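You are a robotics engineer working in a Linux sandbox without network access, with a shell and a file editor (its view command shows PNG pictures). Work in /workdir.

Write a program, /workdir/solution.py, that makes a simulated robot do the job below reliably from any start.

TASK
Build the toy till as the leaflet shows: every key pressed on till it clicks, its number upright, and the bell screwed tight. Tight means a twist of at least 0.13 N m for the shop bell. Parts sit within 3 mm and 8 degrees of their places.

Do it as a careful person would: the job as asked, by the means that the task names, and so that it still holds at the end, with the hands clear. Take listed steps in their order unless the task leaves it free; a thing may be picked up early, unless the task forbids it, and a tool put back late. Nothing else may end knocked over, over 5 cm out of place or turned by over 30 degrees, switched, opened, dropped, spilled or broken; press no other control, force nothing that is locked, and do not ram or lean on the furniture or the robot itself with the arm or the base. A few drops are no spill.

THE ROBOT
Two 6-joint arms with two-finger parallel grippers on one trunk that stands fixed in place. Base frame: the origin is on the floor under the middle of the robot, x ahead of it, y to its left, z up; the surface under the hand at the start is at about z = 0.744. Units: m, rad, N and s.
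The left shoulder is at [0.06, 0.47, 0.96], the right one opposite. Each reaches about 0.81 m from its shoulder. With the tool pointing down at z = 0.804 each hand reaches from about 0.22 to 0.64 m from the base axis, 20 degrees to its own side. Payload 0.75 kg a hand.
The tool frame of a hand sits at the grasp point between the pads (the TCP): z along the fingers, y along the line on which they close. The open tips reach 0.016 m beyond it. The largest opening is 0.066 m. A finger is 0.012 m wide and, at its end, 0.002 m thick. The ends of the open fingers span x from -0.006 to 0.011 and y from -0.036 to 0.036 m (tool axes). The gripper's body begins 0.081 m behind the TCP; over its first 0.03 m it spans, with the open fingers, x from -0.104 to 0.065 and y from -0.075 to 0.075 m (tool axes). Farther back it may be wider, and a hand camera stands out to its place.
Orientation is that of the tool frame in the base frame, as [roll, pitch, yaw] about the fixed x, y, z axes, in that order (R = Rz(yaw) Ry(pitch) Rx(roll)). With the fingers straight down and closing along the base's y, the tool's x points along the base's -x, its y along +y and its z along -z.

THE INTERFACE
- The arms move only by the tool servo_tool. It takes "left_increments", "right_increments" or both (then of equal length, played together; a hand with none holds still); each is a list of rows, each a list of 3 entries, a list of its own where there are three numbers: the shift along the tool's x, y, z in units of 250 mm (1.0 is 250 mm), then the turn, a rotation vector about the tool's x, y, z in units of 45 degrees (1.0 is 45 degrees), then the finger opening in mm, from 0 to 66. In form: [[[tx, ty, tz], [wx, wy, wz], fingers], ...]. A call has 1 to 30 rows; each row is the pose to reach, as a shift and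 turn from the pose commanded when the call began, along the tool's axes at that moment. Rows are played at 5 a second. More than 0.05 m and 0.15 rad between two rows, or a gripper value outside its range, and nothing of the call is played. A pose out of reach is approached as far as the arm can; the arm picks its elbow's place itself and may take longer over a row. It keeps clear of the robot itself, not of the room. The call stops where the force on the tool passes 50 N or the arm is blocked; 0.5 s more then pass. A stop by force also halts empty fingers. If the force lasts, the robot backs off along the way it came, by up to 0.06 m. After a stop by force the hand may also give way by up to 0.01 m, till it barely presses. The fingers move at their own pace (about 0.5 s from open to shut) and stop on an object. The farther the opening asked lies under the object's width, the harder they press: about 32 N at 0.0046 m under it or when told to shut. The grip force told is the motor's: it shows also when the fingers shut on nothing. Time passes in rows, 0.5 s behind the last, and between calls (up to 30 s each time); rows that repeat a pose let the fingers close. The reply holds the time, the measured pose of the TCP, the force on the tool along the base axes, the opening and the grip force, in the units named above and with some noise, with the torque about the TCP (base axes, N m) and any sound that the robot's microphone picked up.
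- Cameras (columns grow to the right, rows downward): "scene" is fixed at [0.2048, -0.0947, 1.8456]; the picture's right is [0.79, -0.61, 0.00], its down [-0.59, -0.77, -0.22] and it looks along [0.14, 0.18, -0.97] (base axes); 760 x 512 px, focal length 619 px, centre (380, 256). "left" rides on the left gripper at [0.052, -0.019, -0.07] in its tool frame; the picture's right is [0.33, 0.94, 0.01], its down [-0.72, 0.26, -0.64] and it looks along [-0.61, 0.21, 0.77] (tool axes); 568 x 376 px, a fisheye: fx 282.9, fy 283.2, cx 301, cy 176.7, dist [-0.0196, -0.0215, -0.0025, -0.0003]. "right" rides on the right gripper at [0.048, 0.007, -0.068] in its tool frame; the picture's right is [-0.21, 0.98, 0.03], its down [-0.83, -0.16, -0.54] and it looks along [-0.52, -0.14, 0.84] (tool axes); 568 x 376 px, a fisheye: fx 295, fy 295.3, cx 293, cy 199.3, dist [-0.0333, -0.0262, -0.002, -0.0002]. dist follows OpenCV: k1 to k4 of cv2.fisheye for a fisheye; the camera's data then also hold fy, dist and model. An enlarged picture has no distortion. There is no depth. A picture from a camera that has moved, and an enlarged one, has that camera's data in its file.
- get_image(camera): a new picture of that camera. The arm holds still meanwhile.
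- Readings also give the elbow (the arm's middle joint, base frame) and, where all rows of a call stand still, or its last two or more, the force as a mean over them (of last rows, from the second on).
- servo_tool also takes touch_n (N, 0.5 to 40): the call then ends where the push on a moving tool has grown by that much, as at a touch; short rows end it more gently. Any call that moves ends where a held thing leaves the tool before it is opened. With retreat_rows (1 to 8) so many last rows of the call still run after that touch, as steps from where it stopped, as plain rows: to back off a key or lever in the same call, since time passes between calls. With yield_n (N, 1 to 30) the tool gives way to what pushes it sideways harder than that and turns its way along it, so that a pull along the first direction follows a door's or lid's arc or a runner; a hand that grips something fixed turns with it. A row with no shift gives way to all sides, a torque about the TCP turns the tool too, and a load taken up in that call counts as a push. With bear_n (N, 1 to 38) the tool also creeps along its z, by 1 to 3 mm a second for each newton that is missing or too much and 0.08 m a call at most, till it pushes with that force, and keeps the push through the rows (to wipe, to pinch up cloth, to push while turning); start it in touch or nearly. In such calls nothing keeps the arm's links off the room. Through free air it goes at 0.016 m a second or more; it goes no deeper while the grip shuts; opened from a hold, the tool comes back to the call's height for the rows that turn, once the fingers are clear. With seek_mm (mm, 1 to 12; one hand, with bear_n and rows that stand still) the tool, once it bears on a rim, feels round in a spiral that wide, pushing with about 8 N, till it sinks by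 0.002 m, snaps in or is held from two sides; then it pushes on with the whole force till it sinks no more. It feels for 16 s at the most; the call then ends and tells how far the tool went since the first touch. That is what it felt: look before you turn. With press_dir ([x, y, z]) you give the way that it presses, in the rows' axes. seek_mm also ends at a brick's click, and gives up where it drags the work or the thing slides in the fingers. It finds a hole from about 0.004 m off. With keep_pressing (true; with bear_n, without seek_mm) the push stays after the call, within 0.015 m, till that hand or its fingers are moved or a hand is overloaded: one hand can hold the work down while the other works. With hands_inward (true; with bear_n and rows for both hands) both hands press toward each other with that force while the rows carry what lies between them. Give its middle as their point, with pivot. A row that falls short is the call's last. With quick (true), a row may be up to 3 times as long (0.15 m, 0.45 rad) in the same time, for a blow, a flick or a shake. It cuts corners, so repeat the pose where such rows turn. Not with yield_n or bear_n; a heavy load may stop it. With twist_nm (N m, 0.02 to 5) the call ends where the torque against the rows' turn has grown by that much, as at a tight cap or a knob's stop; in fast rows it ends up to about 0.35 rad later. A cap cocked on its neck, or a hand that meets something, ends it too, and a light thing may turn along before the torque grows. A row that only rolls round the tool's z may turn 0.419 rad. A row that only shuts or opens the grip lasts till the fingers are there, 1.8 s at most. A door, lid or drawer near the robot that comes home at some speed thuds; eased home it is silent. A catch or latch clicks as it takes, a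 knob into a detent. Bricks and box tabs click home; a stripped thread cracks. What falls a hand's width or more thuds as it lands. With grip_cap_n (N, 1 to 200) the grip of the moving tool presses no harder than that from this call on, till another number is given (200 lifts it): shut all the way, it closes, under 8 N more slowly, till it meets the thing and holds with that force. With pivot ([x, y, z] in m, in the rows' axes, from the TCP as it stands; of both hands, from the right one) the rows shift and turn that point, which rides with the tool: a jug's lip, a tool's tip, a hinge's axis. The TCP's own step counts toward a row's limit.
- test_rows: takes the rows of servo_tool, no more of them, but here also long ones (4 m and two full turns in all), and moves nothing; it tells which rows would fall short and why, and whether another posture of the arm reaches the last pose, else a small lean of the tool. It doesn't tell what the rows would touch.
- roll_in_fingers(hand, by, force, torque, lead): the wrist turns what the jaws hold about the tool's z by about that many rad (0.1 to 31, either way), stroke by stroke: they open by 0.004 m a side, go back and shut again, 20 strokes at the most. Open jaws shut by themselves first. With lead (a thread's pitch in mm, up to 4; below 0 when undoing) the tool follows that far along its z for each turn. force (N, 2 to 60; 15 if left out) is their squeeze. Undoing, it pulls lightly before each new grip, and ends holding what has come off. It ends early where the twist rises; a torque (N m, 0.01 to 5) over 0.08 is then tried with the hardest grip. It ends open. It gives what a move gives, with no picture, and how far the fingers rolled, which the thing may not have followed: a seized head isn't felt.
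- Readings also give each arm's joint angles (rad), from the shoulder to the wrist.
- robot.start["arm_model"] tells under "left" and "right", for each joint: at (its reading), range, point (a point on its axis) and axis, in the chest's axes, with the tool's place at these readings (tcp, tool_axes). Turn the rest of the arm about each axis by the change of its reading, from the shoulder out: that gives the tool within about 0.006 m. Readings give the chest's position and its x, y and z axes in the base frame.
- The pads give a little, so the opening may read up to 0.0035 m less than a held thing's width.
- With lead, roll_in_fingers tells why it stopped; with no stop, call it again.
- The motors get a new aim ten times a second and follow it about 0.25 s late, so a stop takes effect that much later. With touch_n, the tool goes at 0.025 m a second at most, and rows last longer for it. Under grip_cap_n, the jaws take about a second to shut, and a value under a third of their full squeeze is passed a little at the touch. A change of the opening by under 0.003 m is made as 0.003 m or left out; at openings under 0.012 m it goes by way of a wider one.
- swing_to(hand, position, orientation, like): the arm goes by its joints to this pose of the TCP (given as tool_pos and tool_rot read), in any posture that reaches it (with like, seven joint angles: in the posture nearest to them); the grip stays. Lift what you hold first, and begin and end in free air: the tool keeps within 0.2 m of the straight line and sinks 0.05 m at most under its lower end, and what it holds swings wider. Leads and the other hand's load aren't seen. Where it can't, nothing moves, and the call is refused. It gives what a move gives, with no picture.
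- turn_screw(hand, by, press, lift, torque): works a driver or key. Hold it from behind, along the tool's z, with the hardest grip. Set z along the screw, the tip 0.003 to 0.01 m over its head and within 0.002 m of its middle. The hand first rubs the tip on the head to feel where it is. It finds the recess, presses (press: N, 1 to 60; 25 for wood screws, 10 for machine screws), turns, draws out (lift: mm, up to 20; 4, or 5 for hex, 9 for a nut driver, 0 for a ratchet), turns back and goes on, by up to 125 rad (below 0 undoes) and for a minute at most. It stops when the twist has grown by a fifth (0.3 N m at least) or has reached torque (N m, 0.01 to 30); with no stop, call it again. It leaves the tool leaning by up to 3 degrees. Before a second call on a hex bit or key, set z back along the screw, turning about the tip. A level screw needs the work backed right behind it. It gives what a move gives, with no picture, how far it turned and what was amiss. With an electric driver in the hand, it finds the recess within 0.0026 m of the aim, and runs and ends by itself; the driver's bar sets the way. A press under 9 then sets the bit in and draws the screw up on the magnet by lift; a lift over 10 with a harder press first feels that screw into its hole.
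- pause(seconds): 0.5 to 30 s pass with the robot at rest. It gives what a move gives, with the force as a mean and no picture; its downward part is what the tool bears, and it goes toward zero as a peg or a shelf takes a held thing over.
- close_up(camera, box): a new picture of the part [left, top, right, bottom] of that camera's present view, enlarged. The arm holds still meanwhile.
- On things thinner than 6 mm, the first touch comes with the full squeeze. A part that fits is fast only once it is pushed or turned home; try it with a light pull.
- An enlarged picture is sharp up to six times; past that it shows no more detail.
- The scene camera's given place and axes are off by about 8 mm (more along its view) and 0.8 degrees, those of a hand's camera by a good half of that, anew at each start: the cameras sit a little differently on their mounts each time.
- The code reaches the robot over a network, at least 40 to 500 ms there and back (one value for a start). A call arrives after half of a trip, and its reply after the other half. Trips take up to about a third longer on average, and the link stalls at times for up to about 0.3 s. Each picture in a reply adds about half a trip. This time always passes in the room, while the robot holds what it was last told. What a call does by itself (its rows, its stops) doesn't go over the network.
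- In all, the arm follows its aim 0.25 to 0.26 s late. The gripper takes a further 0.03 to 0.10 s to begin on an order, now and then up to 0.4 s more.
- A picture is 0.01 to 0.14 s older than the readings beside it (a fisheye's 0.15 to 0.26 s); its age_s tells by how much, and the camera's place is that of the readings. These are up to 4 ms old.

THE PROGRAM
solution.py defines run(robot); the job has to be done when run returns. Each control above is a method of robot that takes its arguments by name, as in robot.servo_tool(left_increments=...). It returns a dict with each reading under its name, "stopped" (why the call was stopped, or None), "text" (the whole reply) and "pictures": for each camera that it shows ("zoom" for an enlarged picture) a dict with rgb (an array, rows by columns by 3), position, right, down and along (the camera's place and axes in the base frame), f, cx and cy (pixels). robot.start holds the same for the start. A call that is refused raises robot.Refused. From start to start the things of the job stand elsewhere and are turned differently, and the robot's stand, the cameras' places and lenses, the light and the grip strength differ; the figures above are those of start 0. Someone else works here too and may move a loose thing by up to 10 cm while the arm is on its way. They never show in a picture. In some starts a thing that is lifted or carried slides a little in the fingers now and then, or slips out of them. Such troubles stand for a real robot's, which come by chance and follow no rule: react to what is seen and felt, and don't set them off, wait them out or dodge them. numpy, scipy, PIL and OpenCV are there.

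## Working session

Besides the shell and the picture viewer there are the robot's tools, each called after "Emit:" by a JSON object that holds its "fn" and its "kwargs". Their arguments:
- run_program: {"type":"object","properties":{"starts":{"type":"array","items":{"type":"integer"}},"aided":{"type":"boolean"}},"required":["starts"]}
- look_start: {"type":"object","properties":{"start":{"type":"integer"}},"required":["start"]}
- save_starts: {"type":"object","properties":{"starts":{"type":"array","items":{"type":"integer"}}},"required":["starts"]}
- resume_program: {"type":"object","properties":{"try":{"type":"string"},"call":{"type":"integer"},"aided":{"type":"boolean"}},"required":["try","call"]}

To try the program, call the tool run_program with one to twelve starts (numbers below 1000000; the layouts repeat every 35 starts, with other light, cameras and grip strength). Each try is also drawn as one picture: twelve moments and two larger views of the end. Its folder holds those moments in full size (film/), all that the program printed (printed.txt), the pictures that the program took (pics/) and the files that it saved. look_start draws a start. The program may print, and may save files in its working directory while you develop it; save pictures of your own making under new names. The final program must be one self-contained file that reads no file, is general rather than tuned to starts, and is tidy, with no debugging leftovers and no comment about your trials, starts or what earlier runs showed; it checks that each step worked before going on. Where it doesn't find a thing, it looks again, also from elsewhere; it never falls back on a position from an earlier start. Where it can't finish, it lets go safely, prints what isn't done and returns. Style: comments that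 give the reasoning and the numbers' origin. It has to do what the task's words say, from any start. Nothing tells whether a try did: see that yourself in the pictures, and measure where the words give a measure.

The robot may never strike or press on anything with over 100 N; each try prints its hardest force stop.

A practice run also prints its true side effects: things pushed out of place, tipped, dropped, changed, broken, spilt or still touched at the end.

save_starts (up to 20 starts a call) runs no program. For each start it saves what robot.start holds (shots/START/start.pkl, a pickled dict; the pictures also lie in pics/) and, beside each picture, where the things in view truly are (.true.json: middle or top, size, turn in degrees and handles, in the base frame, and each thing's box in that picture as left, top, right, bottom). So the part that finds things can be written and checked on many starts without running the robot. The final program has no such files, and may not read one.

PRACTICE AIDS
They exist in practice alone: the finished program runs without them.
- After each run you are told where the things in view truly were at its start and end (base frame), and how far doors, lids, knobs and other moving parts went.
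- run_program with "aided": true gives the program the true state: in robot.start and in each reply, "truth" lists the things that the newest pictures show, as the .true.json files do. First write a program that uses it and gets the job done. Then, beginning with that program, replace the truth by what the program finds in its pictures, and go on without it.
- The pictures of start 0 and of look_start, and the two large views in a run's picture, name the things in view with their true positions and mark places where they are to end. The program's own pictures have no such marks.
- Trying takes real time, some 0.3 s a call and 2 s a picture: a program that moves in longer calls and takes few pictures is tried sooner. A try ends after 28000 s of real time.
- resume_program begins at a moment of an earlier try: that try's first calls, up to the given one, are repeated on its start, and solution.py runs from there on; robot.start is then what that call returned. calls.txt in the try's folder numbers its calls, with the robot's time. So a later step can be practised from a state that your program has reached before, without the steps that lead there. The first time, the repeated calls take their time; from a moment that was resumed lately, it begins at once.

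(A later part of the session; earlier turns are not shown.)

```bash
cd /workdir && cat src/e_arm.py src/f_find.py
```

```text
# ---------------------------------------------------------------- moving an arm

OPEN = 66 * MM
REST = np.array([0, -0.35, 1.95, 0, 1.35, 0])        # folded up over its own side, clear of the other arm
STIFFNESS = np.array([43, 265, 227, 78, 37, 20])     # of the joints, in N m per rad
DOWN = np.diag([-1.0, 1, -1])        # fingers down, camera on the robot's side


class Arm:
    """Drives one arm in joint space. q is where the motors are; adding the offsets gives the true angles."""

    def __init__(self, robot, hand):
        self.robot, self.hand, self.chain = robot, hand, Chain(robot.start, hand)
        self.heard, self.other = "", None            # the sounds of its calls; the other arm
        self.read(robot.start)
        self.aim, self.aim_known, self.opening = self.q.copy(), False, OPEN
        self.part = self.held = None                 # what it holds, and that part's pose in the tool's frame
        self.span = 0.0                              # the fingers' gap when they took it
        # A joint rests short of its aim by sag * lever + friction * direction + drift (rad); all are learnt on the way.
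        self.habit = np.array([[0, 5, 0], [42, 12, 0], [38, 6.5, 0], [0, 2.7, 0], [0, 2.2, 0], [0, 3.5, 0]]) * 1e-3
        self.doubt = np.array([np.diag([s, f, 0]) for s, f in zip([0, 12, 12, 10, 10, 0], [2, 4, 3, 1.5, 1.5, 2])]) ** 2 * 1e-6

    def read(self, reply):
        self.reply = reply
        self.q = self.chain.ik_many(told_pose(reply, self.hand)[None])[0][0]
        self.gap = reply[self.hand + "_finger_gap"]
        self.heard += "".join(line for line in reply["text"].splitlines() if line.startswith("heard"))
        return reply

    @property
    def angles(self):
        return self.q + self.chain.offsets

    @property
    def tool(self):
        return self.chain.fk(self.angles)

    @property
    def holding(self):
        return self.part is not None and self.gap > self.span / 2

    def hull(self, opening):
        """Points on the fingers, the gripper and its camera, in the tool's frame."""
        finger = FINGER_POINTS + [0, opening / 2, 0]
        return np.vstack([finger, finger * [1, -1, 1], GRIPPER_POINTS, CAMERA_POINTS + self.chain.mount[:3, 3]])

    def near(self, T):
        """Joint angles for the pose; where it is out of reach, for one drawn back toward the rest pose."""
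        step = step_to(T, self.chain.fk(np.r_[self.chain.ik_many(T[None])[0][0, 0], REST[1:]])) * [1, 1, 1, 0, 0, 0]
        angles, ok = self.chain.ik_many(np.array([nudge(T, step * s) for s in np.linspace(0, 0.5, 26)]), -4 * MM)
        return angles[ok.argmax()].clip(LOW - 0.02, HIGH + 0.02)

    def strain(self, poses, spare):
        """How ill each tool pose suits the arm: 0 is easy; infinite where it, or 4 cm over it, is out of reach."""
        q, ok = self.chain.ik_many(poses, spare)
        above = poses.copy()
        above[:, 2, 3] += 0.04
        ok &= self.chain.ik_many(above, spare - 2 * MM)[1]
        straightness = (0.48 / np.maximum(q[:, 2] - self.chain.crank, 0.1)) ** 4          # a stretched arm aims badly
        return np.where(ok, np.sum(((2 * q - LOW - HIGH) / (HIGH - LOW)) ** 6, 1) * 0.5 + 0.02 * q[:, 5] ** 2 + straightness, np.inf)

    def levers(self, q):
        """How fast the arm's weight, taken to sit in the wrist, rises with each joint (m per rad)."""
        return self.chain.jacobian(q, apply(self.chain.fk(q), [0, 0, -0.13]))[2]

    def lead(self, q, direction):
        return self.habit[:, 0] * self.levers(q) + self.habit[:, 1] * direction + self.habit[:, 2]

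    def beyond(self, force):
        """How far past their angles the soft joints must be aimed for the fingertips to press with this force."""
        return self.chain.jacobian(self.angles, apply(self.tool, FINGERTIP))[:3].T @ force / STIFFNESS

    def learn(self, direction):
        """One step of a Kalman filter for each joint that has moved freely in a known direction."""
        features = np.c_[self.levers(self.q), direction, np.ones(6)]
        fading = np.array([1, 1, 0.85])
        for j in np.flatnonzero(np.abs(direction) > 0.99):
            self.habit[j] *= fading
            self.doubt[j] = self.doubt[j] * np.outer(fading, fading) + np.diag([0.0003, 0.0002, 0.0016]) ** 2
            gain = self.doubt[j] @ features[j]
            gain /= features[j] @ gain + 0.003 ** 2
            self.habit[j] += gain * np.clip(self.aim[j] - self.q[j] - self.habit[j] @ features[j], -0.012, 0.012)
            self.doubt[j] -= np.outer(gain, features[j] @ self.doubt[j])

    def rows(self, aims):
        back = inv(self.chain.fk(self.aim))
        steps = [back @ self.chain.fk(aim) for aim in aims]
        return [[list(D[:3, 3] / 0.25), list(turn_of(D) / (45 * DEG)), float(self.opening / MM)] for D in steps]

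    def play(self, aims, **options):
        """Sends joint aims as rows, in calls that turn less than half a turn. Tells why it stopped, if it did."""
        first = step_to(self.chain.fk(self.aim), self.chain.fk(aims[0]))
        split = max(norm(first[:3]) / 0.045, norm(first[3:]) / 0.14) / (3 if options.get("quick") else 1)
        aims = [*np.linspace(self.aim, aims[0], 2 + int(split))[1:], *aims[1:]]
        while aims:
            turned = np.cumsum(np.abs(np.diff([self.aim] + aims[:30], axis=0)).sum(1))
            count = max(1, np.searchsorted(turned, 3.0))
            part, aims = aims[:count], aims[count:]
            reply = self.read(self.robot.servo_tool(**{self.hand + "_increments": self.rows(part)}, **options))
            self.aim = np.array(part[-1])
            self.aim_known &= "out of reach" not in reply["text"]
            if reply["stopped"]:
                self.lose_aim()
                return reply["stopped"]
        return None

    def lose_aim(self):
        """After a stop the robot has changed both arms' aims by itself; the next swing sets one anew."""
        for arm in (self, self.other):
            arm.aim, arm.aim_known = arm.q + arm.lead(arm.q, 0), False

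    def check(self, stopped):
        if stopped:
            raise Trouble(f"the {self.hand} arm was stopped: {stopped}")

    def swing(self, angles):
        q = angles - self.chain.offsets
        aim = q + self.lead(q, np.clip((q - self.q) / 0.005, -1, 1))
        T = self.chain.fk(aim)
        try:
            reply = self.read(self.robot.swing_to(
                hand=self.hand, position=list(T[:3, 3]), like=list(np.insert(aim * self.chain.sign, 2, 0)),
                orientation=list(Rotation.from_matrix(T[:3, :3]).as_euler("xyz"))))
        except self.robot.Refused:
            self.check(self.follow([[angles]], 0.1))
            return
        self.aim, self.aim_known = aim, True
        if reply["stopped"]:
            self.lose_aim()

    def paced(self, qs, speed):
        """Motor angles, row by row, along a path: at up to speed m/s, easing in and out, and resting at its end."""
        tools = [self.chain.fk(q) for q in qs]
        steps = np.array([step_to(A, B) for A, B in zip(tools, tools[1:])])
        turned = np.maximum(norm(steps[:, 3:]), np.abs(np.diff(qs, axis=0)).max(1))
        way = np.r_[0, np.cumsum(np.maximum(norm(steps[:, :3]), 0.18 * turned) + 1e-9)]
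        count = int(np.ceil(way[-1] / (0.2 * speed))) + 2
        pace = np.minimum(1, np.minimum(np.arange(1, count + 1) / 2, (np.arange(count, 0, -1) - 0.5) / 3))
        marks = way[-1] * np.r_[np.cumsum(pace) / pace.sum(), 1]
        return np.array([np.interp(marks, way, column) for column in qs.T]).T

    def follow(self, legs, speed=0.3, learn=True, push=None, **options):
        """Goes along legs, each a list of true joint angles, leading sag and friction.

        With push, a force in N, the fingertips then press with that force for a moment and ease off again.
        """
        aims, first, last, direction = [], self.q, self.q, np.zeros(6)
        for leg in legs:
            first, qs = last, np.vstack([last, leg - self.chain.offsets])
            if leg is legs[-1] or np.ptp(qs, axis=0).max() > 0.005:
                for q in self.paced(qs, speed):
                    direction, last = np.clip(direction + (q - last) / 0.002, -1, 1), q
                    aims.append(q + self.lead(q, direction))
        if push is not None:
            aims += [aims[-1] + self.beyond(push) * share for share in (0.35, 0.7, 1, 1, 0.4, 0, 0)]
        stopped = self.play(aims, quick=speed > 0.1, **options)
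        if learn and push is None and not stopped and self.aim_known:
            self.learn(direction * (np.abs(last - first) > 0.015))
        return stopped

    def line(self, T, speed=0.1, **options):
        """Takes the tool straight to the true pose T."""
        step = step_to(self.tool, T)
        shares = np.linspace(0, 1, 2 + int(norm(step[:3]) / 0.01))[1:]
        angles, ok = self.chain.ik_many(np.array([nudge(self.tool, step * s) for s in shares]), -4 * MM)
        if not ok.all():
            raise Trouble(f"the {self.hand} hand can't reach that far")
        return self.follow([angles], speed, **options)

    def rise(self, by, speed=0.08, learn=True):
        """Draws the tool straight up, as far as the arm's reach allows."""
        self.check(self.follow([[self.near(raised(self.tool, dz)) for dz in np.linspace(0, by, 6)[1:]]], speed, learn))

    def trim(self, T):
        """One small move of those joints that are off the true pose T; the others rest in the middle of their friction."""
        miss = self.chain.ik_many(T[None])[0][0] - self.angles
        effect = np.abs(miss) * np.maximum(norm(self.chain.jacobian(self.q)[:3].T), 0.05)
        direction = np.sign(miss) * (effect > 0.4 * MM)
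        aim = self.q + miss * np.abs(direction) + self.lead(self.q, direction)
        self.check(self.play([self.aim + (aim - self.aim) * s for s in (0.65, 1, 1)]))
        self.learn(direction)

    def grip(self, opening, rows=1, **options):
        self.opening = float(np.clip(opening, 0, OPEN))
        return self.play([self.aim] * rows, **options)

    def fingers(self):
        """The fingers as bodies in the camera's frame."""
        return [(FINGERS[side], inv(self.chain.mount) @ pose([0, side * self.gap / 2, 0])) for side in (1, -1)]

    def look(self, points):
        """An enlarged picture that holds these points of the room, as far as the camera sees them."""
        lens, size = self.chain.lens, np.array(self.chain.frame_size)
        seen = apply(inv(self.tool @ self.chain.mount), points)
        angle = np.minimum(np.arctan2(norm(seen[:, :2]), seen[:, 2]), 52 * DEG)
        bent = angle * (1 + angle[:, None] ** [2, 4, 6, 8] @ lens["dist"])
        px = unit(seen[:, :2] + 1e-9) * bent[:, None] * lens["f"] + [lens["cx"], lens["cy"]]
        low, high = np.clip(px.min(0), 0, size - 60), np.clip(px.max(0), 60, size)
        box = [int(v) for v in (*low, *np.maximum(high, low + 60))]
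        data = self.robot.close_up(camera=self.hand, box=box)["pictures"]["zoom"]
        self.q = self.chain.ik_many((told_camera(data) @ inv(self.chain.told_mount))[None])[0][0]
        return Picture(data, self.tool @ self.chain.mount, self.fingers())

    def look_at(self, point, radius):
        camera = self.tool @ self.chain.mount
        across = np.linalg.svd([point - camera[:3, 3]])[2][1:]
        return self.look(point + circle(radius, 0, count=12)[:, :2] @ across)


# ---------------------------------------------------------------- finding things

def on_level(pic, pixels, z):
    """Where the pixels' rays meet the level z."""
    rays = pic.rays(np.asarray(pixels, float)) @ pic.pose[:3, :3].T
    return pic.pose[:3, 3] + rays * (z - pic.pose[2, 3]) / np.minimum(rays[..., 2:], -0.05)


def blobs(mask, least):
    """Outlines of the mask's patches of at least so many pixels, largest first."""
    found = cv2.findContours(mask.astype(np.uint8), cv2.RETR_EXTERNAL, cv2.CHAIN_APPROX_SIMPLE)[0]
    return sorted((c[:, 0] for c in found if cv2.contourArea(c) >= least), key=cv2.contourArea, reverse=True)


def find_till(pic, table, solids=TILL):
    """Looks for the till anywhere in a picture: tries each large red patch, turned each of four ways."""
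    best = Fit(None)
    for patch in blobs(pic.log[..., 0] - pic.log[..., 1] > 0.65, 1500)[:2]:
        middle, sides, angle = cv2.minAreaRect(on_level(pic, patch, table + 0.04)[:, :2].astype(np.float32))
        if not 0.1 < min(sides) < 0.3:
            continue
        for quarter in range(4):
            T = inv(pic.pose) @ pose([*middle, table], Rz((angle + 90 * quarter) * DEG))
            for reach, slack in ((0.04, 3 * MM), (0.015, MM), (0.004, 0.4 * MM)):
                fit = fit_shape(pic, solids, T, belief([0.03] * 3 + [0.07, 0.07, 0.2]), reach, pic.fingers, slack)
                T = fit.T
            best = max(best, fit, key=lambda f: f.share)
    return best


SURE = 0.75                                          # a sighting that scores this needs no second one
GREY, RED, BLUE, GREEN, YELLOW, TAN = range(6)
# What each colour may look like: in some light, brass and copper can't be told from wood.
TINTS = {"grey": [GREY], "chrome": [GREY], "blue": [BLUE], "green": [GREEN], "yellow": [YELLOW],
         "wood": [YELLOW, TAN], "brown": [YELLOW, TAN]}


def tints_of(pic, logs):
    """Sorts log colours into tints. The picture's grey things, which are mostly table, set the white balance."""
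    tint = (pic.log - pic.log[..., 1:2])[::8, ::8].reshape(-1, 3)
    greys = tint[(norm(tint) < 0.2) & (pic.log[::8, ::8, 1].ravel() > 4.3)]
    r, g, b = np.moveaxis(logs - (np.median(greys, 0) if len(greys) > 200 else 0), -1, 0)
    return np.select([(r - g > 0.72) & (g - b < 0.3), (b - r > 0.35) & (b - g > 0.12), (g - r > 0.25) & (g > b),
                      (g - b > 0.55) & (g - b > 1.8 * (r - g)), (r - g > 0.32) | (r - b > 0.25)], [RED, BLUE, GREEN, YELLOW, TAN], GREY)


class Overview:
    """A wide picture, shrunk to about 1.2 mm a pixel and sorted into bare table and patches of colour."""

    def __init__(self, pic, table):
        self.pic, self.table = pic, table
        distance = apply(inv(pic.pose), on_level(pic, pic.size / 2, table))[2]
        self.step = max(1, round(1.2 * MM * pic.f / distance))
        self.per_m = pic.f / distance / self.step
        log = pic.blurred(0.7 * self.step)[::self.step, ::self.step]
        self.tints = tints_of(pic, log)
        ground = on_level(pic, np.indices(log.shape[:2])[::-1].transpose(1, 2, 0) * self.step, table)
        light = log.mean(2)
        slope = np.hypot(*np.gradient(light))
        self.hidden = self.covered(pic.fingers, 3)
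        # The table is the smooth grey that hangs together over a hand's breadth at least. The leaflet's
        # paper is lighter by 0.2 or more, and the robot's own plate darker by 0.6.
        smooth = (self.tints == GREY) & (slope < 0.02) & ~self.hidden
        count, labels = cv2.connectedComponents(cv2.erode(smooth.astype(np.uint8), np.ones((3, 3))), connectivity=4)
        areas = np.bincount(labels.ravel(), minlength=count)
        shades = np.bincount(labels.ravel(), light.ravel(), count) / np.maximum(areas, 1)
        central = smooth & (np.abs(ground[..., 0] - 0.45) < 0.19) & (np.abs(ground[..., 1]) < 0.55)
        usual = np.median(light[central if central.sum() > 200 else ~self.hidden])
        wide = (areas > (0.05 * self.per_m) ** 2) & (shades < usual + 0.15) & (shades > usual - 0.5) & (np.arange(count) > 0)
        self.bare = cv2.dilate(wide[labels].astype(np.uint8), np.ones((3, 3))) > 0
        # White parts are grey too, but their tops are lighter than what lies round them.
        self.light = light - cv2.medianBlur(np.uint8(np.clip(100 * (light - 3.1), 0, 255)), 61) / 100 > 3.1 + 0.12
        self.stuff = ((self.tints == TAN) | (self.tints == GREY) & (light > usual + 0.1)) & ~self.bare & ~self.hidden

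    def shows(self, mask, points):
        """Which of the room's points fall on the mask."""
        px = self.pic.pixels(apply(inv(self.pic.pose), points))
        index = np.clip(np.rint(px / self.step), 0, np.array(mask.shape[::-1]) - 1).astype(int)
        return mask[index[:, 1], index[:, 0]] & self.pic.inside(px)

    def covered(self, bodies, margin):
        """The pixels that bodies in the camera's frame cover."""
        mask = np.zeros(self.tints.shape, np.uint8)
        for solids, T in bodies:
            for solid in solids:
                px = np.clip(self.pic.pixels(apply(T, solid.points)) / self.step, -3e4, 3e4)
                cv2.fillConvexPoly(mask, cv2.convexHull(px.round().astype(np.int32)), 1)
        return cv2.dilate(mask, np.ones((2 * margin + 1,) * 2)) > 0

    def patches(self, colour, known):
        """The patches of a colour that lie on the table and that no known body explains: (pixel, length in m)."""
        explained = self.covered(known, 2)
        mask = np.isin(self.tints, TINTS[colour]) & ~self.bare & ~self.hidden & ~explained
        if colour == "grey":
            mask = cv2.morphologyEx(np.uint8(mask & self.light), cv2.MORPH_CLOSE, np.ones((5, 5)))
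        width = 2
        if colour == "chrome":                       # a mirror has any tint and lightness: all that is sure is its size
            mask, width = ~self.bare & ~self.hidden & ~explained & (self.tints != TAN), round(0.024 * self.per_m)
            mask = cv2.morphologyEx(np.uint8(mask), cv2.MORPH_CLOSE, np.ones((7, 7)))
        mask = cv2.morphologyEx(np.uint8(mask), cv2.MORPH_OPEN, cv2.getStructuringElement(cv2.MORPH_ELLIPSE, (width, width)))
        for blob in blobs(mask, (5 * MM * self.per_m) ** 2):
            middle, sides, _ = cv2.minAreaRect(blob)
            around = middle + circle(max(sides) / 2 + 0.025 * self.per_m, 0)[None, :, :2]
            pixel = np.array(middle) * self.step
            point = on_level(self.pic, pixel, self.table + 0.015)
            if sample(np.float32(self.bare | explained), around).mean() > 0.2 and in_reach(point):
                yield pixel, max(sides) * self.step * apply(inv(self.pic.pose), point)[2] / self.pic.f

    def unexplained(self, known):
        """Pixels, 2 cm apart, on anything at all that has table beside it and that no known body explains."""
        pitch = round(0.02 * self.per_m)
        other = cv2.blur(np.float32(~self.bare & ~self.hidden & ~self.covered(known, 3)), (pitch, pitch)) > 0.3
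        beside = cv2.blur(np.float32(self.bare), (3 * pitch, 3 * pitch)) > 0.15
        pixels = np.argwhere((other & beside)[::pitch, ::pitch])[:, ::-1] * pitch * self.step
        return [pixel for pixel in pixels if in_reach(on_level(self.pic, pixel, self.table + 0.015))]


def in_reach(point):
    """Within 0.81 m of a shoulder, and ahead of the robot's own plate."""
    return point[0] > 0.15 and np.hypot(point[0] - 0.06, abs(point[1]) - 0.47) < 0.81


def settle(pic, solids, T, others, reach, tilt=0.01):
    """Fits a shape that is at rest near pose T. Gives its pose and the share of its outline found.

    The cameras' height is good to 1.5 mm and their tilt to 0.01 rad, so a level thing is held to that.
    """
    radius = max(norm(solid.points[:, :2]).max() for solid in solids)
    for slack in (0.8 * MM, 0.3 * MM):
        spread = max(reach, 3 * MM)
        prior = belief([spread, spread, 1.5 * MM + tilt * radius, tilt, tilt, min(spread / radius, 0.2)], T)
        fit = fit_shape(pic, solids, inv(pic.pose) @ T, prior, reach, others, slack)
        T, reach = pic.pose @ fit.T, 1.5 * MM
    return T, fit.share


def locate(pic, part, pixel, reach, level, rests, others):
    """The best fit of a part that lies on a level, in any of these ways, about this pixel."""
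    back, guesses = inv(pic.pose), []
    for rest, period in rests:
        for yaw in np.arange(0, period - 1e-3, 15 * DEG):
            T = pose([0, 0, level], Rz(yaw)) @ rest
            middle = apply(T, part.middle)
            T = shifted(T, on_level(pic, pixel, middle[2]) - middle)
            per_m = pic.f / (back @ T)[2, 3]
            points, normals, owners = outline(pic, (part.solids, back @ T), others, max(3, part.radius * per_m / 10))
            if len(points) >= 12:
                looks = np.array([LOOKS[part.solids[k].look] for k in owners])
                shift, _, score = best_shift(pic, pic.pixels(apply(back @ T, points)), normals, looks,
                                             max(reach, min(0.6 * part.radius, 0.03)) * per_m)
                guesses.append((score, shifted(T, on_level(pic, pixel + shift, middle[2]) - on_level(pic, pixel, middle[2]))))
    fits = [settle(pic, part.solids, T, others, 0.15 * part.radius) for _, T in sorted(guesses, key=lambda g: -g[0])[:3]]
    return max(fits, key=lambda f: f[1], default=(None, 0))


def seen_on(pic, T, points, normal, others):
    """Log colours of points on a face of the body at T, and which of them the camera sees."""
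    seen = apply(inv(pic.pose) @ T, points)
    facing = unit(pic.pose[:3, 3] - apply(T, points)) @ (T[:3, :3] @ normal) > 0.17
    clear = first_hits(seen / seen[:, 2:], others)[0] > seen[:, 2] - MM
    return sample(pic.log, pic.pixels(seen)[None])[0], facing & clear & pic.inside(pic.pixels(seen), 2)


def sign_match(pic, part, T, others):
    """How well the key's top at pose T shows its sign (1 is perfect, below 0 another sign); None where it can't be seen."""
    grid = (np.indices((42, 42))[::-1].reshape(2, -1).T - 20.5) / 2
    logs, visible = seen_on(pic, T, np.c_[grid, np.full(len(grid), 7.5)] * MM * part.scale, Z, others)
    if visible[np.abs(grid).max(1) < 8].mean() < 0.9:
        return None
    ink = np.exp(logs[:, 0]).reshape(42, 42) * (1 if part.colour in ("blue", "green") else -1)
    if ink[6:-6, 6:-6].std() < 0.08 * abs(ink.mean()):
        return 0.0

    def match(name, quarters=0):
        return cv2.matchTemplate(cv2.GaussianBlur(np.rot90(ink, quarters), (0, 0), 0.7), SIGNS[name], cv2.TM_CCOEFF_NORMED).max()

    rivals = [match(name, k) for row in KEY_ROWS if part.name in row for name in row for k in range(4)]
    return match(part.name) if match(part.name) >= max(rivals, default=0) else -max(rivals, default=0)


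def screen_match(pic, part, T, others):
    """How well the display at pose T shows a screen in front, none behind, and a hole below, none on top."""
    def face(points, normal):
        logs, visible = seen_on(pic, T, np.array(points) * MM * part.scale, normal, others)
        return logs[visible] if visible.mean() > 0.4 else None

    tests = []
    for side in (-1, 1):
        logs = face([(x, 12 * side, z) for z in (-6, 1, 8) for x in range(-28, 29, 4)], side * Y)
        if logs is not None:
            tests.append((np.median(logs[:, 2] - logs[:, 0]) < 0.25) == (side < 0))
        middle, beside = (face([(x, y, 20 * side) for x in (-d, d) for y in (-3, 3)], side * Z) for d in (3, 18))
        if middle is not None and beside is not None:
            tests.append((middle.mean() < beside.mean() - 0.2) == (side < 0))
    return 0.0 if not all(tests) else 1.0 if len(tests) == 2 else None


def inside_of(pic, part, T, others):
    """Log colours from all over the inner part of a body's picture, and the share of it that is in view."""
    body = inv(pic.pose) @ T
    solids = part.solids[:2 if part.name == "bell" else 1]
    px = pic.pixels(apply(body, np.vstack([solid.points for solid in solids])))
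    grid = px.min(0) + np.ptp(px, axis=0) * np.indices((24, 24)).reshape(2, -1).T / 23
    grid = grid[first_hits(pic.rays(grid), [(solids, body)])[1] >= 0]
    grid = grid.mean(0) + 0.85 * (grid - grid.mean(0))
    which = first_hits(pic.rays(grid), [(solids, body)] + others)[1]
    visible = (which < len(solids)) & pic.inside(grid, 2)
    return sample(pic.log, grid[None])[0][visible], visible.mean()


def judge(pic, part, T, share, others):
    """Is the thing whose outline fits at T this part? Gives a score (0: no; up to 0.5: which way round isn't seen) and its pose."""
    logs, in_view = inside_of(pic, part, T, others) if share > 0.6 else (None, 0)
    if in_view < 0.45:
        return 0.0, T
    coloured = np.isin(tints_of(pic, logs), TINTS[part.colour]).mean()
    mottle = np.ptp(np.percentile(logs[:, 1], [4, 96]))
    note("judge", part.name, T, share, in_view, coloured, mottle)
    # Chrome mirrors the lamps and the dark robot; the post and the roll are plain.
    if coloured < 0.4 or (part.name == "bell" and mottle < 0.6) or (part.name in ("post", "roll") and mottle > 0.85):
        return 0.0, T
    score = share * min(1, in_view + 0.25)
    if len(part.lookalikes) == 1:
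        return score * share * (share > 0.72), T     # with no marks to go by, the outline counts twice
    # Of the turns with the same outline, take one whose marks are seen, else one that has them out of sight;
    # of equals, the first, which is T itself.
    matches = [(sign_match if part.name in STEMS else screen_match)(pic, part, T @ S, others) for S in part.lookalikes]
    best = int(np.argmax([(0.7 if match is None else match) - 1e-3 * k for k, match in enumerate(matches)]))
    if matches[best] is None:
        return 0.5 * score * (min(match or 0 for match in matches) > -0.75), T @ part.lookalikes[best]
    return score * matches[best] * (matches[best] > 0.7), T @ part.lookalikes[best]


def identify(pic, point, length, level, candidates, others, fallen):
    """Which of the candidate parts lies about this point? Gives judge's verdict and the part."""
    pixel, fits, verdicts = pic.pixels(apply(inv(pic.pose), point)), {}, []
    for part in candidates:
        if part.radius not in fits:                  # keys of one colour share a fit
            fits[part.radius] = locate(pic, part, pixel, abs(length / 2 - part.radius), level,
                                       part.rests if fallen else part.rests[:1], others)
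        score, T = judge(pic, part, *fits[part.radius], others)
        verdicts.append((score * (fallen or score > 0 and T[2, 2] > 0.9), T, part))
    return max(verdicts, key=lambda v: v[0])


def coins_in_rack(pic, parts, T, others):
    """The coins seen in the slots of the rack at pose T, as (coin, score, pose). The slots are 47.5 mm apart.

    Against the rack's own wood, in whatever light, silver is bluer, and copper is redder than brass is.
    """
    def place(name, x):
        return T @ pose(np.array([x, 0, SLOTS[name][1] / 2 + 4]) * MM * rack.scale)

    rack, steps = parts["rack"], {}
    wood, visible = seen_on(pic, T, np.array([(x, y, 13) for x in (-70, -24, 24, 70) for y in (-15, 15)]) * MM * rack.scale, Z, others)
    others = others + [(rack.solids, inv(pic.pose) @ T)]
    for x in (-47.5, 0, 47.5):
        inner, in_view = inside_of(pic, parts["brown"], place("brown", x), others)
        if in_view > 0.6 and visible.sum() > 3:
            steps[x] = np.median(inner, 0) - np.median(wood[visible], 0)
    redness = {x: r - g - 0.15 * (g - b) for x, (r, g, b) in steps.items() if r > -0.6 and r - b > 0.12}
    names = {x: "silver" for x, (r, g, b) in steps.items() if r > -0.6 and b - r > 0.15}
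    names.update({x: "brown" if red > (np.mean([*redness.values()]) if len(redness) == 2 else 0.14) else "gold" for x, red in redness.items()})
    for x, name in names.items():
        fit = fit_shape(pic, parts[name].solids, inv(pic.pose) @ place(name, x),
                        belief([2 * MM, 0.7 * MM, 0.5 * MM, 0.05, 0.001, 0.02]), 2 * MM, others, 0.3 * MM)
        note("coin", name, steps[x], fit.share)
        if fit.share > 0.6:
            yield parts[name], fit.share, pic.pose @ fit.T
```

```bash
cd /workdir && cat src/g_cell.py src/h_plan.py
```

```text
# ---------------------------------------------------------------- the work cell

def lookout(arm, target, distance, lean, spin, side=0.0):
    """The tool's pose that shows a point just beside the fingertips, from so far away.

    lean tips the fingers away from the shoulder, side tips them sideways, spin turns the wrist.
    """
    away = target - arm.chain.shoulder
    R = Rz(np.arctan2(away[1], away[0])) @ Ry(-lean) @ Rx(side) @ Rz(spin) @ DOWN
    camera = arm.chain.mount[:3, 3]
    return pose(target - R @ (camera + distance * unit([-0.25, -2 * camera[1], 1])), R)


CELL, CORNER, GRID = 2 * MM, np.array([-0.1, -0.9]), (550, 900)      # the map of the table: a cell's size, origin, cells
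LOOKOUTS = [(x, y) for k, y in enumerate((0.53, 0.32, 0.11)) for x in (0.29, 0.47, 0.65)[::(-1) ** k]]
ROBOT = [block(None, 560, 1300, 0, 832, 0, -100)] + [block(None, 190, 190, 0, 1030, 60, 50, y) for y in (-470, 470)]


def cells_of(points):
    index = np.clip(np.rint((points[..., :2] - CORNER) / CELL).astype(int), 0, np.array(GRID) - 1)
    return index[..., 0], index[..., 1]


def disc(radius):
    return cv2.getStructuringElement(cv2.MORPH_ELLIPSE, (2 * round(radius / CELL) + 1,) * 2)


def stamp(grid, points, value):
    """Fills the cells under the convex hull of the points."""
    cv2.fillConvexPoly(grid, cv2.convexHull(np.int32(np.stack(cells_of(points)[::-1], -1))), float(value))
    return grid


class Cell:
    """What is known of the table, the till and the parts, and the means to look at them."""

    def __init__(self, robot):
        self.robot = robot
        self.arms = {hand: Arm(robot, hand) for hand in HANDS}
        self.arms["left"].other, self.arms["right"].other = self.arms["right"], self.arms["left"]
        self.table, self.scale = 0.744, 1.0          # the task's rough height, until measured
        self.parts, self.busy = {}, None
        self.floor = self.clutter = None             # maps: where there is table; how high other things stand

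    @property
    def till(self):
        return self.parts["till"]

    @property
    def pieces(self):
        return list(self.parts.values())[2:]

    def put(self, carrier, T):
        """Notes a new pose of a thing, and of what rides on it."""
        for part in self.pieces:
            if part.on is carrier:
                part.pose = T @ inv(carrier.pose) @ part.pose
        carrier.pose = T

    def bodies(self, but=(), seen_from=np.eye(4)):
        return [(p.solids, inv(seen_from) @ p.pose) for p in self.parts.values() if p.pose is not None and p not in but]

    def hiding(self, pic, but):
        return pic.fingers + self.bodies(but, pic.pose)

    def heights(self, but=()):
        """The map of the highest known thing over each cell."""
        grid = np.full(GRID, self.table, np.float32)
        pieces = [apply(T, solid.points) for solids, T in self.bodies(but) + [(ROBOT, np.eye(4))] for solid in solids]
        for points in sorted(pieces, key=lambda p: p[:, 2].max()):
            stamp(grid, points, points[:, 2].max())
        return grid

    def travel(self, arm, target, speed=0.3):
        """Takes the tool, with what it holds, to a pose: by the lowest arch that clears everything."""
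        if self.busy not in (None, arm.hand):
            other = self.arms[self.busy]
            self.travel(other, other.chain.fk(REST))
        self.busy = arm.hand
        if not arm.aim_known:
            arm.swing(arm.near(raised(arm.tool, 0.01)))
        points = np.vstack([arm.hull(arm.gap)] + ([apply(arm.held, edge_points(arm.part.solids[:1]))] if arm.part else []))
        heights = cv2.dilate(np.maximum(self.heights([arm.part]), self.clutter), disc(8 * MM))
        ends, best = (arm.tool, target), (np.inf, None)
        for rise in np.arange(0, 0.27, 0.03):
            top = min(T[2, 3] for T in ends) + rise
            stops = [arm.angles] + [arm.near(raised(T, max(0, top - T[2, 3]))) for T in ends] + [arm.near(target)]
            path = np.vstack([np.linspace(a, b, 2 + int(np.abs(a - b).max() / 0.04)) for a, b in zip(stops, stops[1:])])
            clouds = np.array([apply(arm.chain.fk(q), points) for q in path])
            dips = np.maximum(heights[cells_of(clouds)] + 15 * MM - clouds[..., 2], 0).sum(1)
            # Near its two ends the tool may be as close to things as it is at these.
            near_end = np.min([norm(clouds[..., :2] - clouds[k, :, :2]).max(1) for k in (0, -1)], 0) < 6 * MM
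            best = min(best, (np.max(dips * ~near_end) + 0.01 * rise, stops), key=lambda b: b[0])
            if best[0] <= 0.01 * rise:
                break
        arm.check(arm.follow([[stop] for stop in best[1][1:]], speed, arm.part is not self.till))

    def view_from(self, arm, point, distance, spin=0.0, side=0.0, lean=-10 * DEG):
        """Takes an empty hand to where it sees the point, leaning no more than its reach needs."""
        views = np.array([lookout(arm, point, distance, lean + more * DEG, spin, side) for more in range(0, 70, 4)])
        clouds = np.array([apply(T, arm.hull(OPEN)) for T in views])
        heights = cv2.dilate(np.maximum(self.heights(), self.clutter), disc(0.015))
        ok = arm.chain.ik_many(views, 0.01)[1] & np.all(clouds[..., 2] > heights[cells_of(clouds)] + 0.02, 1)
        if ok.any():
            arm.opening = OPEN
            self.travel(arm, views[ok][0])
        return ok.any()

    def nearest_arm(self, point):
        return min(self.arms.values(), key=lambda arm: norm(point - arm.chain.shoulder) - 0.1 * (arm.hand == self.busy))

    def examine(self, arm, spot, length, candidates, fallen):
        """Takes a close picture of a spot, and notes a candidate that is seen there better than it was before."""
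        pic = arm.look_at(spot, 1.6 * max(part.radius for part in candidates) + 0.015)
        others = self.hiding(pic, [p for p in self.parts.values() if p.score < SURE or p.on in candidates])
        score, T, part = identify(pic, spot, length, self.table, candidates, others, fallen)
        note("identify", spot, length, part.name, score)
        if part.name == "rack":                      # the rack counts as found when its coins are
            for coin, share, P in coins_in_rack(pic, self.parts, T, others) if score > 0.85 else ():
                if share > coin.score and coin.on is not self.till:
                    coin.pose, coin.score, coin.on, part.pose = P, share, part, T
            part.score = min(self.parts[name].score for name in SLOTS)
        elif score > part.score:
            part.pose, part.score, part.on = T, score, None

    def look_round(self, arm, point, wanted, fallen=False):
        """Takes a wide picture, and a closer one of each patch in it that may be a wanted part."""
        view = Overview(arm.look_at(point, 0.18), self.table)
        for colour in ("yellow", "blue", "green", "wood", "brown", "grey", "chrome"):
            open_ = [part for part in wanted if part.score < SURE]
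            for pixel, length in list(view.patches(colour, self.bodies(open_, view.pic.pose))):
                candidates = [part for part in open_ if part.colour == colour and part.score < SURE
                              and (1.2 if colour == "wood" else 0.4) * part.radius < length < 2 * part.radius + 0.025]
                if candidates:
                    self.examine(arm, on_level(view.pic, pixel, self.table + 0.015), length, candidates, fallen)
        return view

    def comb(self, arm, view, part):
        """Tries the part's outline on everything unexplained in a wide picture, whatever its colour."""
        others = self.hiding(view.pic, [part])
        fits = [locate(view.pic, part, pixel, 0.015, self.table, part.rests, others) for pixel in view.unexplained(others)]
        for T, share in sorted(fits, key=lambda f: -f[1])[:4]:
            if share > 0.6 and part.score < SURE:
                self.examine(arm, apply(T, part.middle), 2 * part.radius, [part], True)

    def find(self, part, near=None):
        """Looks for a part: from several sides about a point, or about a doubtful sighting; else all over the table."""
        part.lose()
        wanted = [part]
        if part.name in SLOTS:
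            wanted.append(self.parts["rack"])
            wanted[1].score = 0.0

        def look(point, *stance):
            arm = self.nearest_arm(point)
            if part.score < SURE and self.view_from(arm, point, *stance):
                view = self.look_round(arm, point, wanted, True)
                if part.pose is None:
                    self.comb(arm, view, part)

        def circle_round(point):
            for distance, spin, side, lean in ((0.34, 0, 0, -10), (0.24, 70, 20, 10), (0.24, -70, -20, 10), (0.24, 150, 0, -15)):
                look(point if part.pose is None else part.pose[:3, 3], distance, spin * DEG, side * DEG, lean * DEG)

        points = [np.array([x, y * side, self.table]) for side in (1, -1) for x, y in LOOKOUTS]
        if near is not None:
            points.sort(key=lambda point: norm(point - near))
            circle_round(np.r_[near[:2], self.table])
        for point in points:
            if part.pose is None:
                look(point, 0.3, 40 * DEG)
                if part.pose is not None:
                    circle_round(point)
        note("find", part.name, part.score, part.pose)
        if part.pose is None:
            raise Trouble(f"the {part} is not to be found")

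    def survey(self):
        """Looks over the whole table for the parts, for bare table, and for what else stands there."""
        self.clutter, views = np.full(GRID, self.table + 0.12, np.float32), []
        for arm in self.arms.values():
            for x, y in LOOKOUTS:
                point = np.array([x, y * np.sign(arm.chain.shoulder[1]), self.table])
                if self.view_from(arm, point, 0.38):
                    views.append(self.look_round(arm, point, [p for p in self.parts.values() if p.name not in SLOTS]))
                    views[-1].pic.forget()
        self.map_table(views)
        checkpoint(self, "surveyed")
        for part in self.pieces:
            if part.score < SURE:
                self.find(part, None if part.pose is None else part.pose[:3, 3])

    def map_table(self, views):
        """Table is where any view shows it. Wood, card and paper stand where none does, as high as no view sees past."""
        shape = np.array(GRID) // 2
        ground = np.c_[CORNER + (np.indices(shape).reshape(2, -1).T + 0.25) * 2 * CELL, np.full(shape.prod(), self.table)]
        bare = np.any([view.shows(view.bare, ground) for view in views], 0)
        known = [view.covered(self.bodies((), view.pic.pose), 3) & ~view.hidden for view in views]
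        stuff = ~bare & np.any([view.shows(view.stuff & ~mask, ground) for view, mask in zip(views, known)], 0)
        tops = np.full(stuff.sum(), 0.2)
        for level in (0.16, 0.12, 0.09, 0.07, 0.055, 0.04, 0.03, 0.02, 0.01):
            points = ground[stuff] + [0, 0, level]
            for view, mask in zip(views, known):
                tops[view.shows(view.bare | (mask & (level > 0.05)), points)] = level
        clutter = np.zeros(len(ground), np.float32)
        clutter[stuff] = tops
        clutter = cv2.morphologyEx(clutter.reshape(shape), cv2.MORPH_OPEN, np.ones((3, 3)))
        self.clutter = np.float32(self.table) + clutter.repeat(2, 0).repeat(2, 1)
        floor = np.uint8(bare.reshape(shape).repeat(2, 0).repeat(2, 1))
        for part in self.parts.values():
            if part.pose is not None:
                stamp(floor, apply(part.pose, part.points), 1)
        self.floor = (cv2.morphologyEx(floor, cv2.MORPH_CLOSE, disc(0.024)) > 0) & (self.clutter < self.table + MM)

    def first_sight(self, arm):
        """The till's fit from a high lookout over the middle of the table, or from beside that."""
        side = np.sign(arm.chain.shoulder[1])
        for x, y in ((0.5, 0), (0.5, -0.15 * side), (0.5, 0.15 * side), (0.6, 0), (0.35, 0)):
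            for lean in np.arange(15, 60, 5) * DEG:
                angles = arm.chain.ik(lookout(arm, np.array([x, y, self.table]), 0.46, lean, 0), 0.01)
                if angles is not None:
                    arm.swing(angles)
                    pic = arm.look_at(np.array([x, y, self.table]), 0.36)
                    fit = find_till(pic, self.table)
                    if fit.share > 0.7:
                        return pic.pose @ fit.T
                    break
        raise Trouble("the till is not to be seen")

    def measure_up(self):
        """Each hand looks at its fingers and, from varied postures, at the till; that calibrates both arms."""
        sightings, finger_views = [], {hand: Fit(None) for hand in HANDS}
        for arm in self.arms.values():
            arm.swing(REST)
        for hand, arm in self.arms.items():
            till = self.first_sight(arm)
            for distance, lean, spin, side in ((0.38, 25, -120, 10), (0.25, 0, -70, -20), (0.36, 50, -25, 20), (0.25, 0, 0, 0),
                                               (0.40, 20, 35, -25), (0.25, 10, 80, 20), (0.30, 40, 130, -10)):
                middle = apply(till, [0, 0, DECK * MM])
                views = [lookout(arm, middle, distance, (lean + more) * DEG, spin * DEG, side * DEG) for more in range(0, 45, 5)]
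                angles, ok = arm.chain.ik_many(np.array(views), 0.02)
                ok &= np.array([apply(T, FINGERTIP)[2] for T in views]) > self.table + 0.125
                if not ok.any():
                    continue
                arm.follow([angles[ok][:1]])
                pic = arm.look(apply(till, TILL[0].points * 1.25))
                fit = Fit(inv(pic.pose) @ till)
                for reach, slack in ((0.05, 2 * MM), (0.012, MM), (0.003, 0.25 * MM)):
                    fit = fit_shape(pic, TILL, fit.T, belief([0.03] * 3 + [0.1] * 3), reach, pic.fingers, slack)
                if fit.share < 0.75:
                    fit = find_till(pic, till[2, 3])
                if fit.share > 0.75:
                    sightings.append((hand, arm.q, fit))
                    till = pic.pose @ fit.T
                if finger_views[hand].share < 0.97:
                    finger_views[hand] = max(self.see_fingers(arm), finger_views[hand], key=lambda f: f.share)
                    arm.chain.mount = inv(finger_views[hand].T)
            if sum(s[0] == hand for s in sightings) < 4 or finger_views[hand].share < 0.85:
                raise Trouble(f"the {hand} camera could not be calibrated")
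            arm.follow([[REST]])
        chains = {hand: arm.chain for hand, arm in self.arms.items()}
        till, self.scale, misfit = calibrate(chains, sightings, finger_views, levelled(till, self.table))
        self.parts, self.table = kit(self.scale), till[2, 3]
        self.till.pose, self.till.score = till, 1.0
        note("calibrated", len(sightings), self.scale, misfit, till, [c.offsets * 1e3 for c in chains.values()])
        if misfit > 2.5:
            raise Trouble("the views of the till don't agree")

    @staticmethod
    def see_fingers(arm):
        pic = arm.look_at(apply(arm.tool, FINGERTIP / 2), 0.058)
        solids = [s.moved(pose([0, side * arm.gap / 2, 0])) for side in (1, -1) for s in FINGERS[side]]
        fits = []
        for depth in (-9 * MM, 0, 9 * MM):           # only the short tips tell the depth, so start from several
            fit = Fit(inv(nudge(arm.chain.told_mount, [0, 0, depth, 0, 0, 0])))
            for reach, slack in ((0.015, MM), (0.003, 0.4 * MM), (0.001, 0.15 * MM)):
                guess = pose(fit.T[:3, 3], arm.chain.told_mount[:3, :3].T)
                fit = fit_shape(pic, solids, guess, belief([0.01] * 3 + [0.007] * 3), reach, slack=slack)
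            fits.append(fit)
        return max(fits, key=lambda f: f.share)


# ---------------------------------------------------------------- planning grasps and places

LEEWAY = 5 * MM                                      # between each open finger and the part
REGRASP = 2.5                                        # the cost of setting a part down and taking it anew
DRAWN = 64 * MM                                      # the drawer stands out this far when the hand lets go of it
THREAD = 5 * MM                                      # the bell stands this high before it is screwed
STOPOVERS = [(0.27, 0)] + [(x, side * y) for side in (1, -1) for x, y in ((0.27, 0.13), (0.38, 0.16), (0.36, 0.32), (0.42, 0.5))]


def askew(tools):
    """Each tool pose turned and leant about its fingertips; the closing fingers then bring the part into line."""
    tips = tools[:, :3, 3] + tools[:, :3, :3] @ FINGERTIP
    for yaw, lean in itertools.product((0, -20 * DEG, 20 * DEG), np.array([0, -12, 12, -22, 22]) * DEG):
        leant = tools.copy()
        leant[:, :3, :3] = Rz(yaw) @ Rotation.from_rotvec(np.cross(Z, tools[:, :3, 1]) * lean).as_matrix() @ tools[:, :3, :3]
        leant[:, :3, 3] = tips - leant[:, :3, :3] @ FINGERTIP + Z * abs(lean) * 0.015
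        yield leant, 15 * yaw ** 2 + 25 * lean ** 2


class Planner(Cell):
    """Chooses hands, grasps and places by their costs. Hands always come and go straight up and down."""

    def __init__(self, robot):
        super().__init__(robot)
        self.site = None                             # where the till is built

    def obstacles(self, part, price=np.inf):
        """Maps of heights, each with what it costs to dip into it: known things, their nearness, and the clutter."""
        known = self.heights([part])
        clutter = self.clutter.copy()
        if part.pose is not None:                    # right beside a part, the views can't tell how high things are
            stamp(clutter, part.pose[:3, 3] + circle(part.radius + 0.02, 0), self.table)
        return [(cv2.dilate(known, disc(2 * MM)), price), (cv2.dilate(known, disc(6 * MM)), 0.4), (clutter, 4.0)]

    def crowding(self, arm, tools, openings, obstacles):
        """The cost of what the hand would touch, or nearly, at each of these poses."""
        cost = np.zeros(len(tools))
        for opening in np.unique(openings):
            some, hull = openings == opening, arm.hull(min(opening, OPEN))
            clouds = np.float32(hull @ tools[some, :3, :3].transpose(0, 2, 1) + tools[some, None, :3, 3])
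            low, cells = clouds[..., 2] - np.interp(hull[:, 2], [-0.03, 0.01], [4 * MM, -MM]), cells_of(clouds)
            cost[some] = sum(np.where(np.any(low < heights[cells], 1), price, 0) for heights, price in obstacles)
        return cost

    def holds(self, arm, part, poses, obstacles, seating=False, grasps=None, loosely=False):
        """The cost of each grasp, and the tool's pose for it, with the part at each of these poses (all the same way up)."""
        spare = -MM if grasps else 6 * MM             # a plan leaves room for the part to sit a little otherwise
        grasps, widths = grasps or (part.grasps, part.widths)
        local = (part.twins[:, None] @ grasps).reshape(-1, 4, 4)
        up = poses[0, 2, :3] @ local[:, :3, :3]
        tilt = np.arccos(np.clip(-up[:, 2], -1, 1))
        # The bell is turned by the wrist, so there the tool must be upright. Elsewhere a tilt only makes aiming harder.
        usable = np.flatnonzero((tilt < (3 if seating and part.name == "bell" else 55) * DEG) & (np.abs(up[:, 1]) < 0.3))
        if seating and part.name == "drawer":        # held by a divider it can't roll, and its opening leaves 1 degree for that
            usable = usable[np.abs(local[usable, 0, 1]) > 0.7]
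        which = usable % len(grasps)
        bias = (tilt[usable] / ((24 if seating else 45) * DEG)) ** 2 + 20 * up[usable, 1] ** 2
        plain = (poses[:, None] @ local[usable]).reshape(-1, 4, 4)
        slot = (np.arange(len(poses))[:, None] * len(grasps) + which).ravel()
        openings = np.tile(widths[which], len(poses)) + LEEWAY * (1 if seating else 4 if loosely else 2)
        best, best_tools = np.full(len(poses) * len(grasps), np.inf), np.zeros((len(poses) * len(grasps), 4, 4))
        for tools, extra in askew(plain) if loosely and len(plain) else [(plain, 0)]:
            cost = arm.strain(tools, spare) * (1 + seating) + np.tile(bias, len(poses)) + extra
            ok = np.flatnonzero(np.isfinite(cost))
            cost[ok] += self.crowding(arm, tools[ok], openings[ok], obstacles)
            if seating:                              # the camera sees more of the till when it looks inward
                cost += 0.4 + 3 * np.sum(tools[:, :2, 0] * (tools[:, :2, 3] - self.till.pose[:2, 3]), 1)
            better = np.flatnonzero(cost < best[slot])
            better = better[np.argsort(-cost[better])]
            best[slot[better]], best_tools[slot[better]] = cost[better], tools[better]
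        return best.reshape(len(poses), -1), best_tools.reshape(len(poses), -1, 4, 4)

    def seat_of(self, part):
        """Where the hand has to bring a part: its place, but for the drawer and the bell, which have a way to go from there."""
        return self.till.pose @ shifted(part.place, {"drawer": -Y * DRAWN, "bell": Z * THREAD}.get(part.name, 0) * self.scale)

    def footprint(self, site, margin=0.0):
        """The corners of what the till needs of the table; till the drawer is in, with room for it and a finger in front."""
        front = -100 if self.parts["drawer"].done else -225
        return apply(site, ring(220 * self.scale + 2 * margin / MM, (82 - front) * self.scale + 2 * margin / MM, 0, 0,
                                0, (82 + front) / 2 * self.scale) * MM)

    def free_spots(self, part):
        """Places with room for the part and the fingers round it, one near each of some handy points."""
        free = np.uint8(self.floor & (self.heights([part]) < self.table + MM))
        room = cv2.distanceTransform(stamp(free, self.footprint(self.site), 0), cv2.DIST_L2, 5)[::4, ::4] * CELL
        room -= norm(part.points[:, :2]).max()
        places = CORNER + np.argwhere(room > 0.015) * 4 * CELL
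        merit = np.minimum(room[room > 0.015], 0.045)
        return np.unique([places[np.argmax(merit - 0.3 * norm(places - near))] for near in STOPOVERS if len(places)], axis=0)

    def lying(self, part, R):
        """Poses on the free spots, in each of twelve yaws, of the part turned by R."""
        return np.array([pose([*spot, self.table - (part.points @ R[2]).min()], Rz(yaw) @ R)
                         for spot in self.free_spots(part) for yaw in np.arange(12) * 30 * DEG])

    def stopovers(self, part, obstacles):
        """Poses on free table, upright and, for a part that isn't, on its sides too; and each arm's holds on them."""
        ways = [] if part.name in SLOTS else [np.eye(3)]
        if abs(part.pose[2, 1]) > 0.5 if part.name in SLOTS else part.pose[2, 2] < 0.9:
            ways += [(rest @ S)[:3, :3] for rest, _ in part.rests[1:] for S in part.lookalikes]
        ways = [ways[k] for k in np.unique(np.round([R[2] for R in ways], 3) + 0.0, axis=0, return_index=True)[1]]
        groups = [poses for poses in (self.lying(part, R) for R in ways) if len(poses)]
        costs = [np.vstack([np.zeros((0, len(part.grasps)))] + [self.holds(arm, part, poses, obstacles)[0] for poses in groups])
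                 for arm in self.arms.values()]
        return [T for poses in groups for T in poses], np.array(costs)

    def plan(self, part, park=False):
        """The first leg of the part's cheapest way to its seat: arm, grasp's number, tool's pose, and the stopover if any."""
        arms, obstacles = list(self.arms.values()), self.obstacles(part)
        if park:
            onward = np.array([self.holds(arm, part, (self.site @ part.place)[None], [])[0][0] for arm in arms]).clip(0, 20)
            direct = np.full_like(onward, np.inf)
        else:
            onward = direct = np.array([self.holds(arm, part, self.seat_of(part)[None], obstacles, True)[0][0] for arm in arms])
        picks = [self.holds(arm, part, part.pose[None], obstacles) for arm in arms]
        if not any(np.isfinite(cost).any() for cost, _ in picks):
            picks = [self.holds(arm, part, part.pose[None], obstacles, loosely=True) for arm in arms]
        pick = np.array([cost[0] for cost, _ in picks])
        stopover = None
        if np.min(pick + direct) > pick.min() + onward.min() + REGRASP:
            poses, costs = self.stopovers(part, obstacles)
            for _ in range(4 * bool(poses)):         # each round allows one more stopover on the way
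                via = costs + np.min(costs + onward[:, None], (0, 2))[:, None] + REGRASP
                onward = np.minimum(direct, via.min(1))
                k, grasp = np.unravel_index(np.argmin(pick + onward), pick.shape)
                stopover = poses[via[k, :, grasp].argmin()] if onward[k, grasp] < direct[k, grasp] else None
                if park:
                    break
        total = pick + (direct if stopover is None else onward)
        k, grasp = np.unravel_index(total.argmin(), pick.shape)
        note("plan", part.name, arms[k].hand, pick[k, grasp], total.min(), picks[k][1][0, grasp], stopover)
        if np.isinf(total.min()):
            raise Trouble(f"no hand can take the {part} from where it lies")
        return arms[k], part.widths[grasp], picks[k][1][0, grasp], stopover

    def sites(self):
        """Places for building the till, best first: on free table, and with every seat in reach of an upright hand."""
        poses = np.array([pose([x, y, self.table], Rz(yaw)) for x in np.arange(0.30, 0.53, 0.02)
                          for y in np.arange(-0.2, 0.21, 0.02) for yaw in np.arange(24) * 15 * DEG])
        shoulders = np.array([arm.chain.shoulder[:2] for arm in self.arms.values()])[:, None]
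        low, high = (f(self.footprint(np.eye(4), 0.012), 0) for f in (np.min, np.max))
        ground = np.array(list(itertools.product(*np.linspace(low[:2], high[:2], 20).T, [0], [1])))
        cells = cells_of(ground @ poses.transpose(0, 2, 1))
        # The till itself must stand on the table; the drawer in front of it had better be over the table too.
        blocked = np.maximum(self.heights([self.till, *self.pieces]), self.clutter) > self.table + MM
        cost = np.sum(2.0 * blocked[cells] + ~self.floor[cells] * np.where(ground[:, 1] > -0.09, 1, 0.05), 1)
        for part in self.pieces:
            hand_at = part.place[:, 3] - [0, 0.17 * (part.name == "drawer"), 0, 0]
            # An upright tool reaches 0.59 m from the shoulder, a tilted one 0.7 m.
            costs = (np.maximum(norm((poses @ hand_at)[:, :2] - shoulders) - 0.54, 0) / 0.07) ** 2
            costs += (np.maximum(0.27 - (poses @ hand_at)[:, 0], 0) / 0.03) ** 2              # near the robot's own plate
            if part.name in ("bell", "drawer"):
                costs *= 30 if part.name == "bell" else 3
            if part.pose is not None:
                away = norm(part.pose[:2, 3] - shoulders)
                costs += (away > max(0.66, away.min())) * (30 if part.name in SLOTS else 2 * REGRASP)
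                at = np.einsum("nji,nj->ni", poses[:, :2, :2], part.pose[:2, 3] - poses[:, :2, 3])
                in_the_way = norm(at - at.clip(low[:2], high[:2])) < part.radius
                cost += in_the_way * (100 if part.name in SLOTS else 0.8 if part.name in STEMS else 1.6)
            cost += costs.min(0)
        cost += 0.3 * np.abs(wrap(np.arctan2(poses[:, 1, 0], poses[:, 0, 0]) - yaw_of(self.till.pose)))
        note("site", poses[cost.argmin()], cost.min())
        best = np.argsort(cost)[:150]
        return poses[best], cost[best]
```

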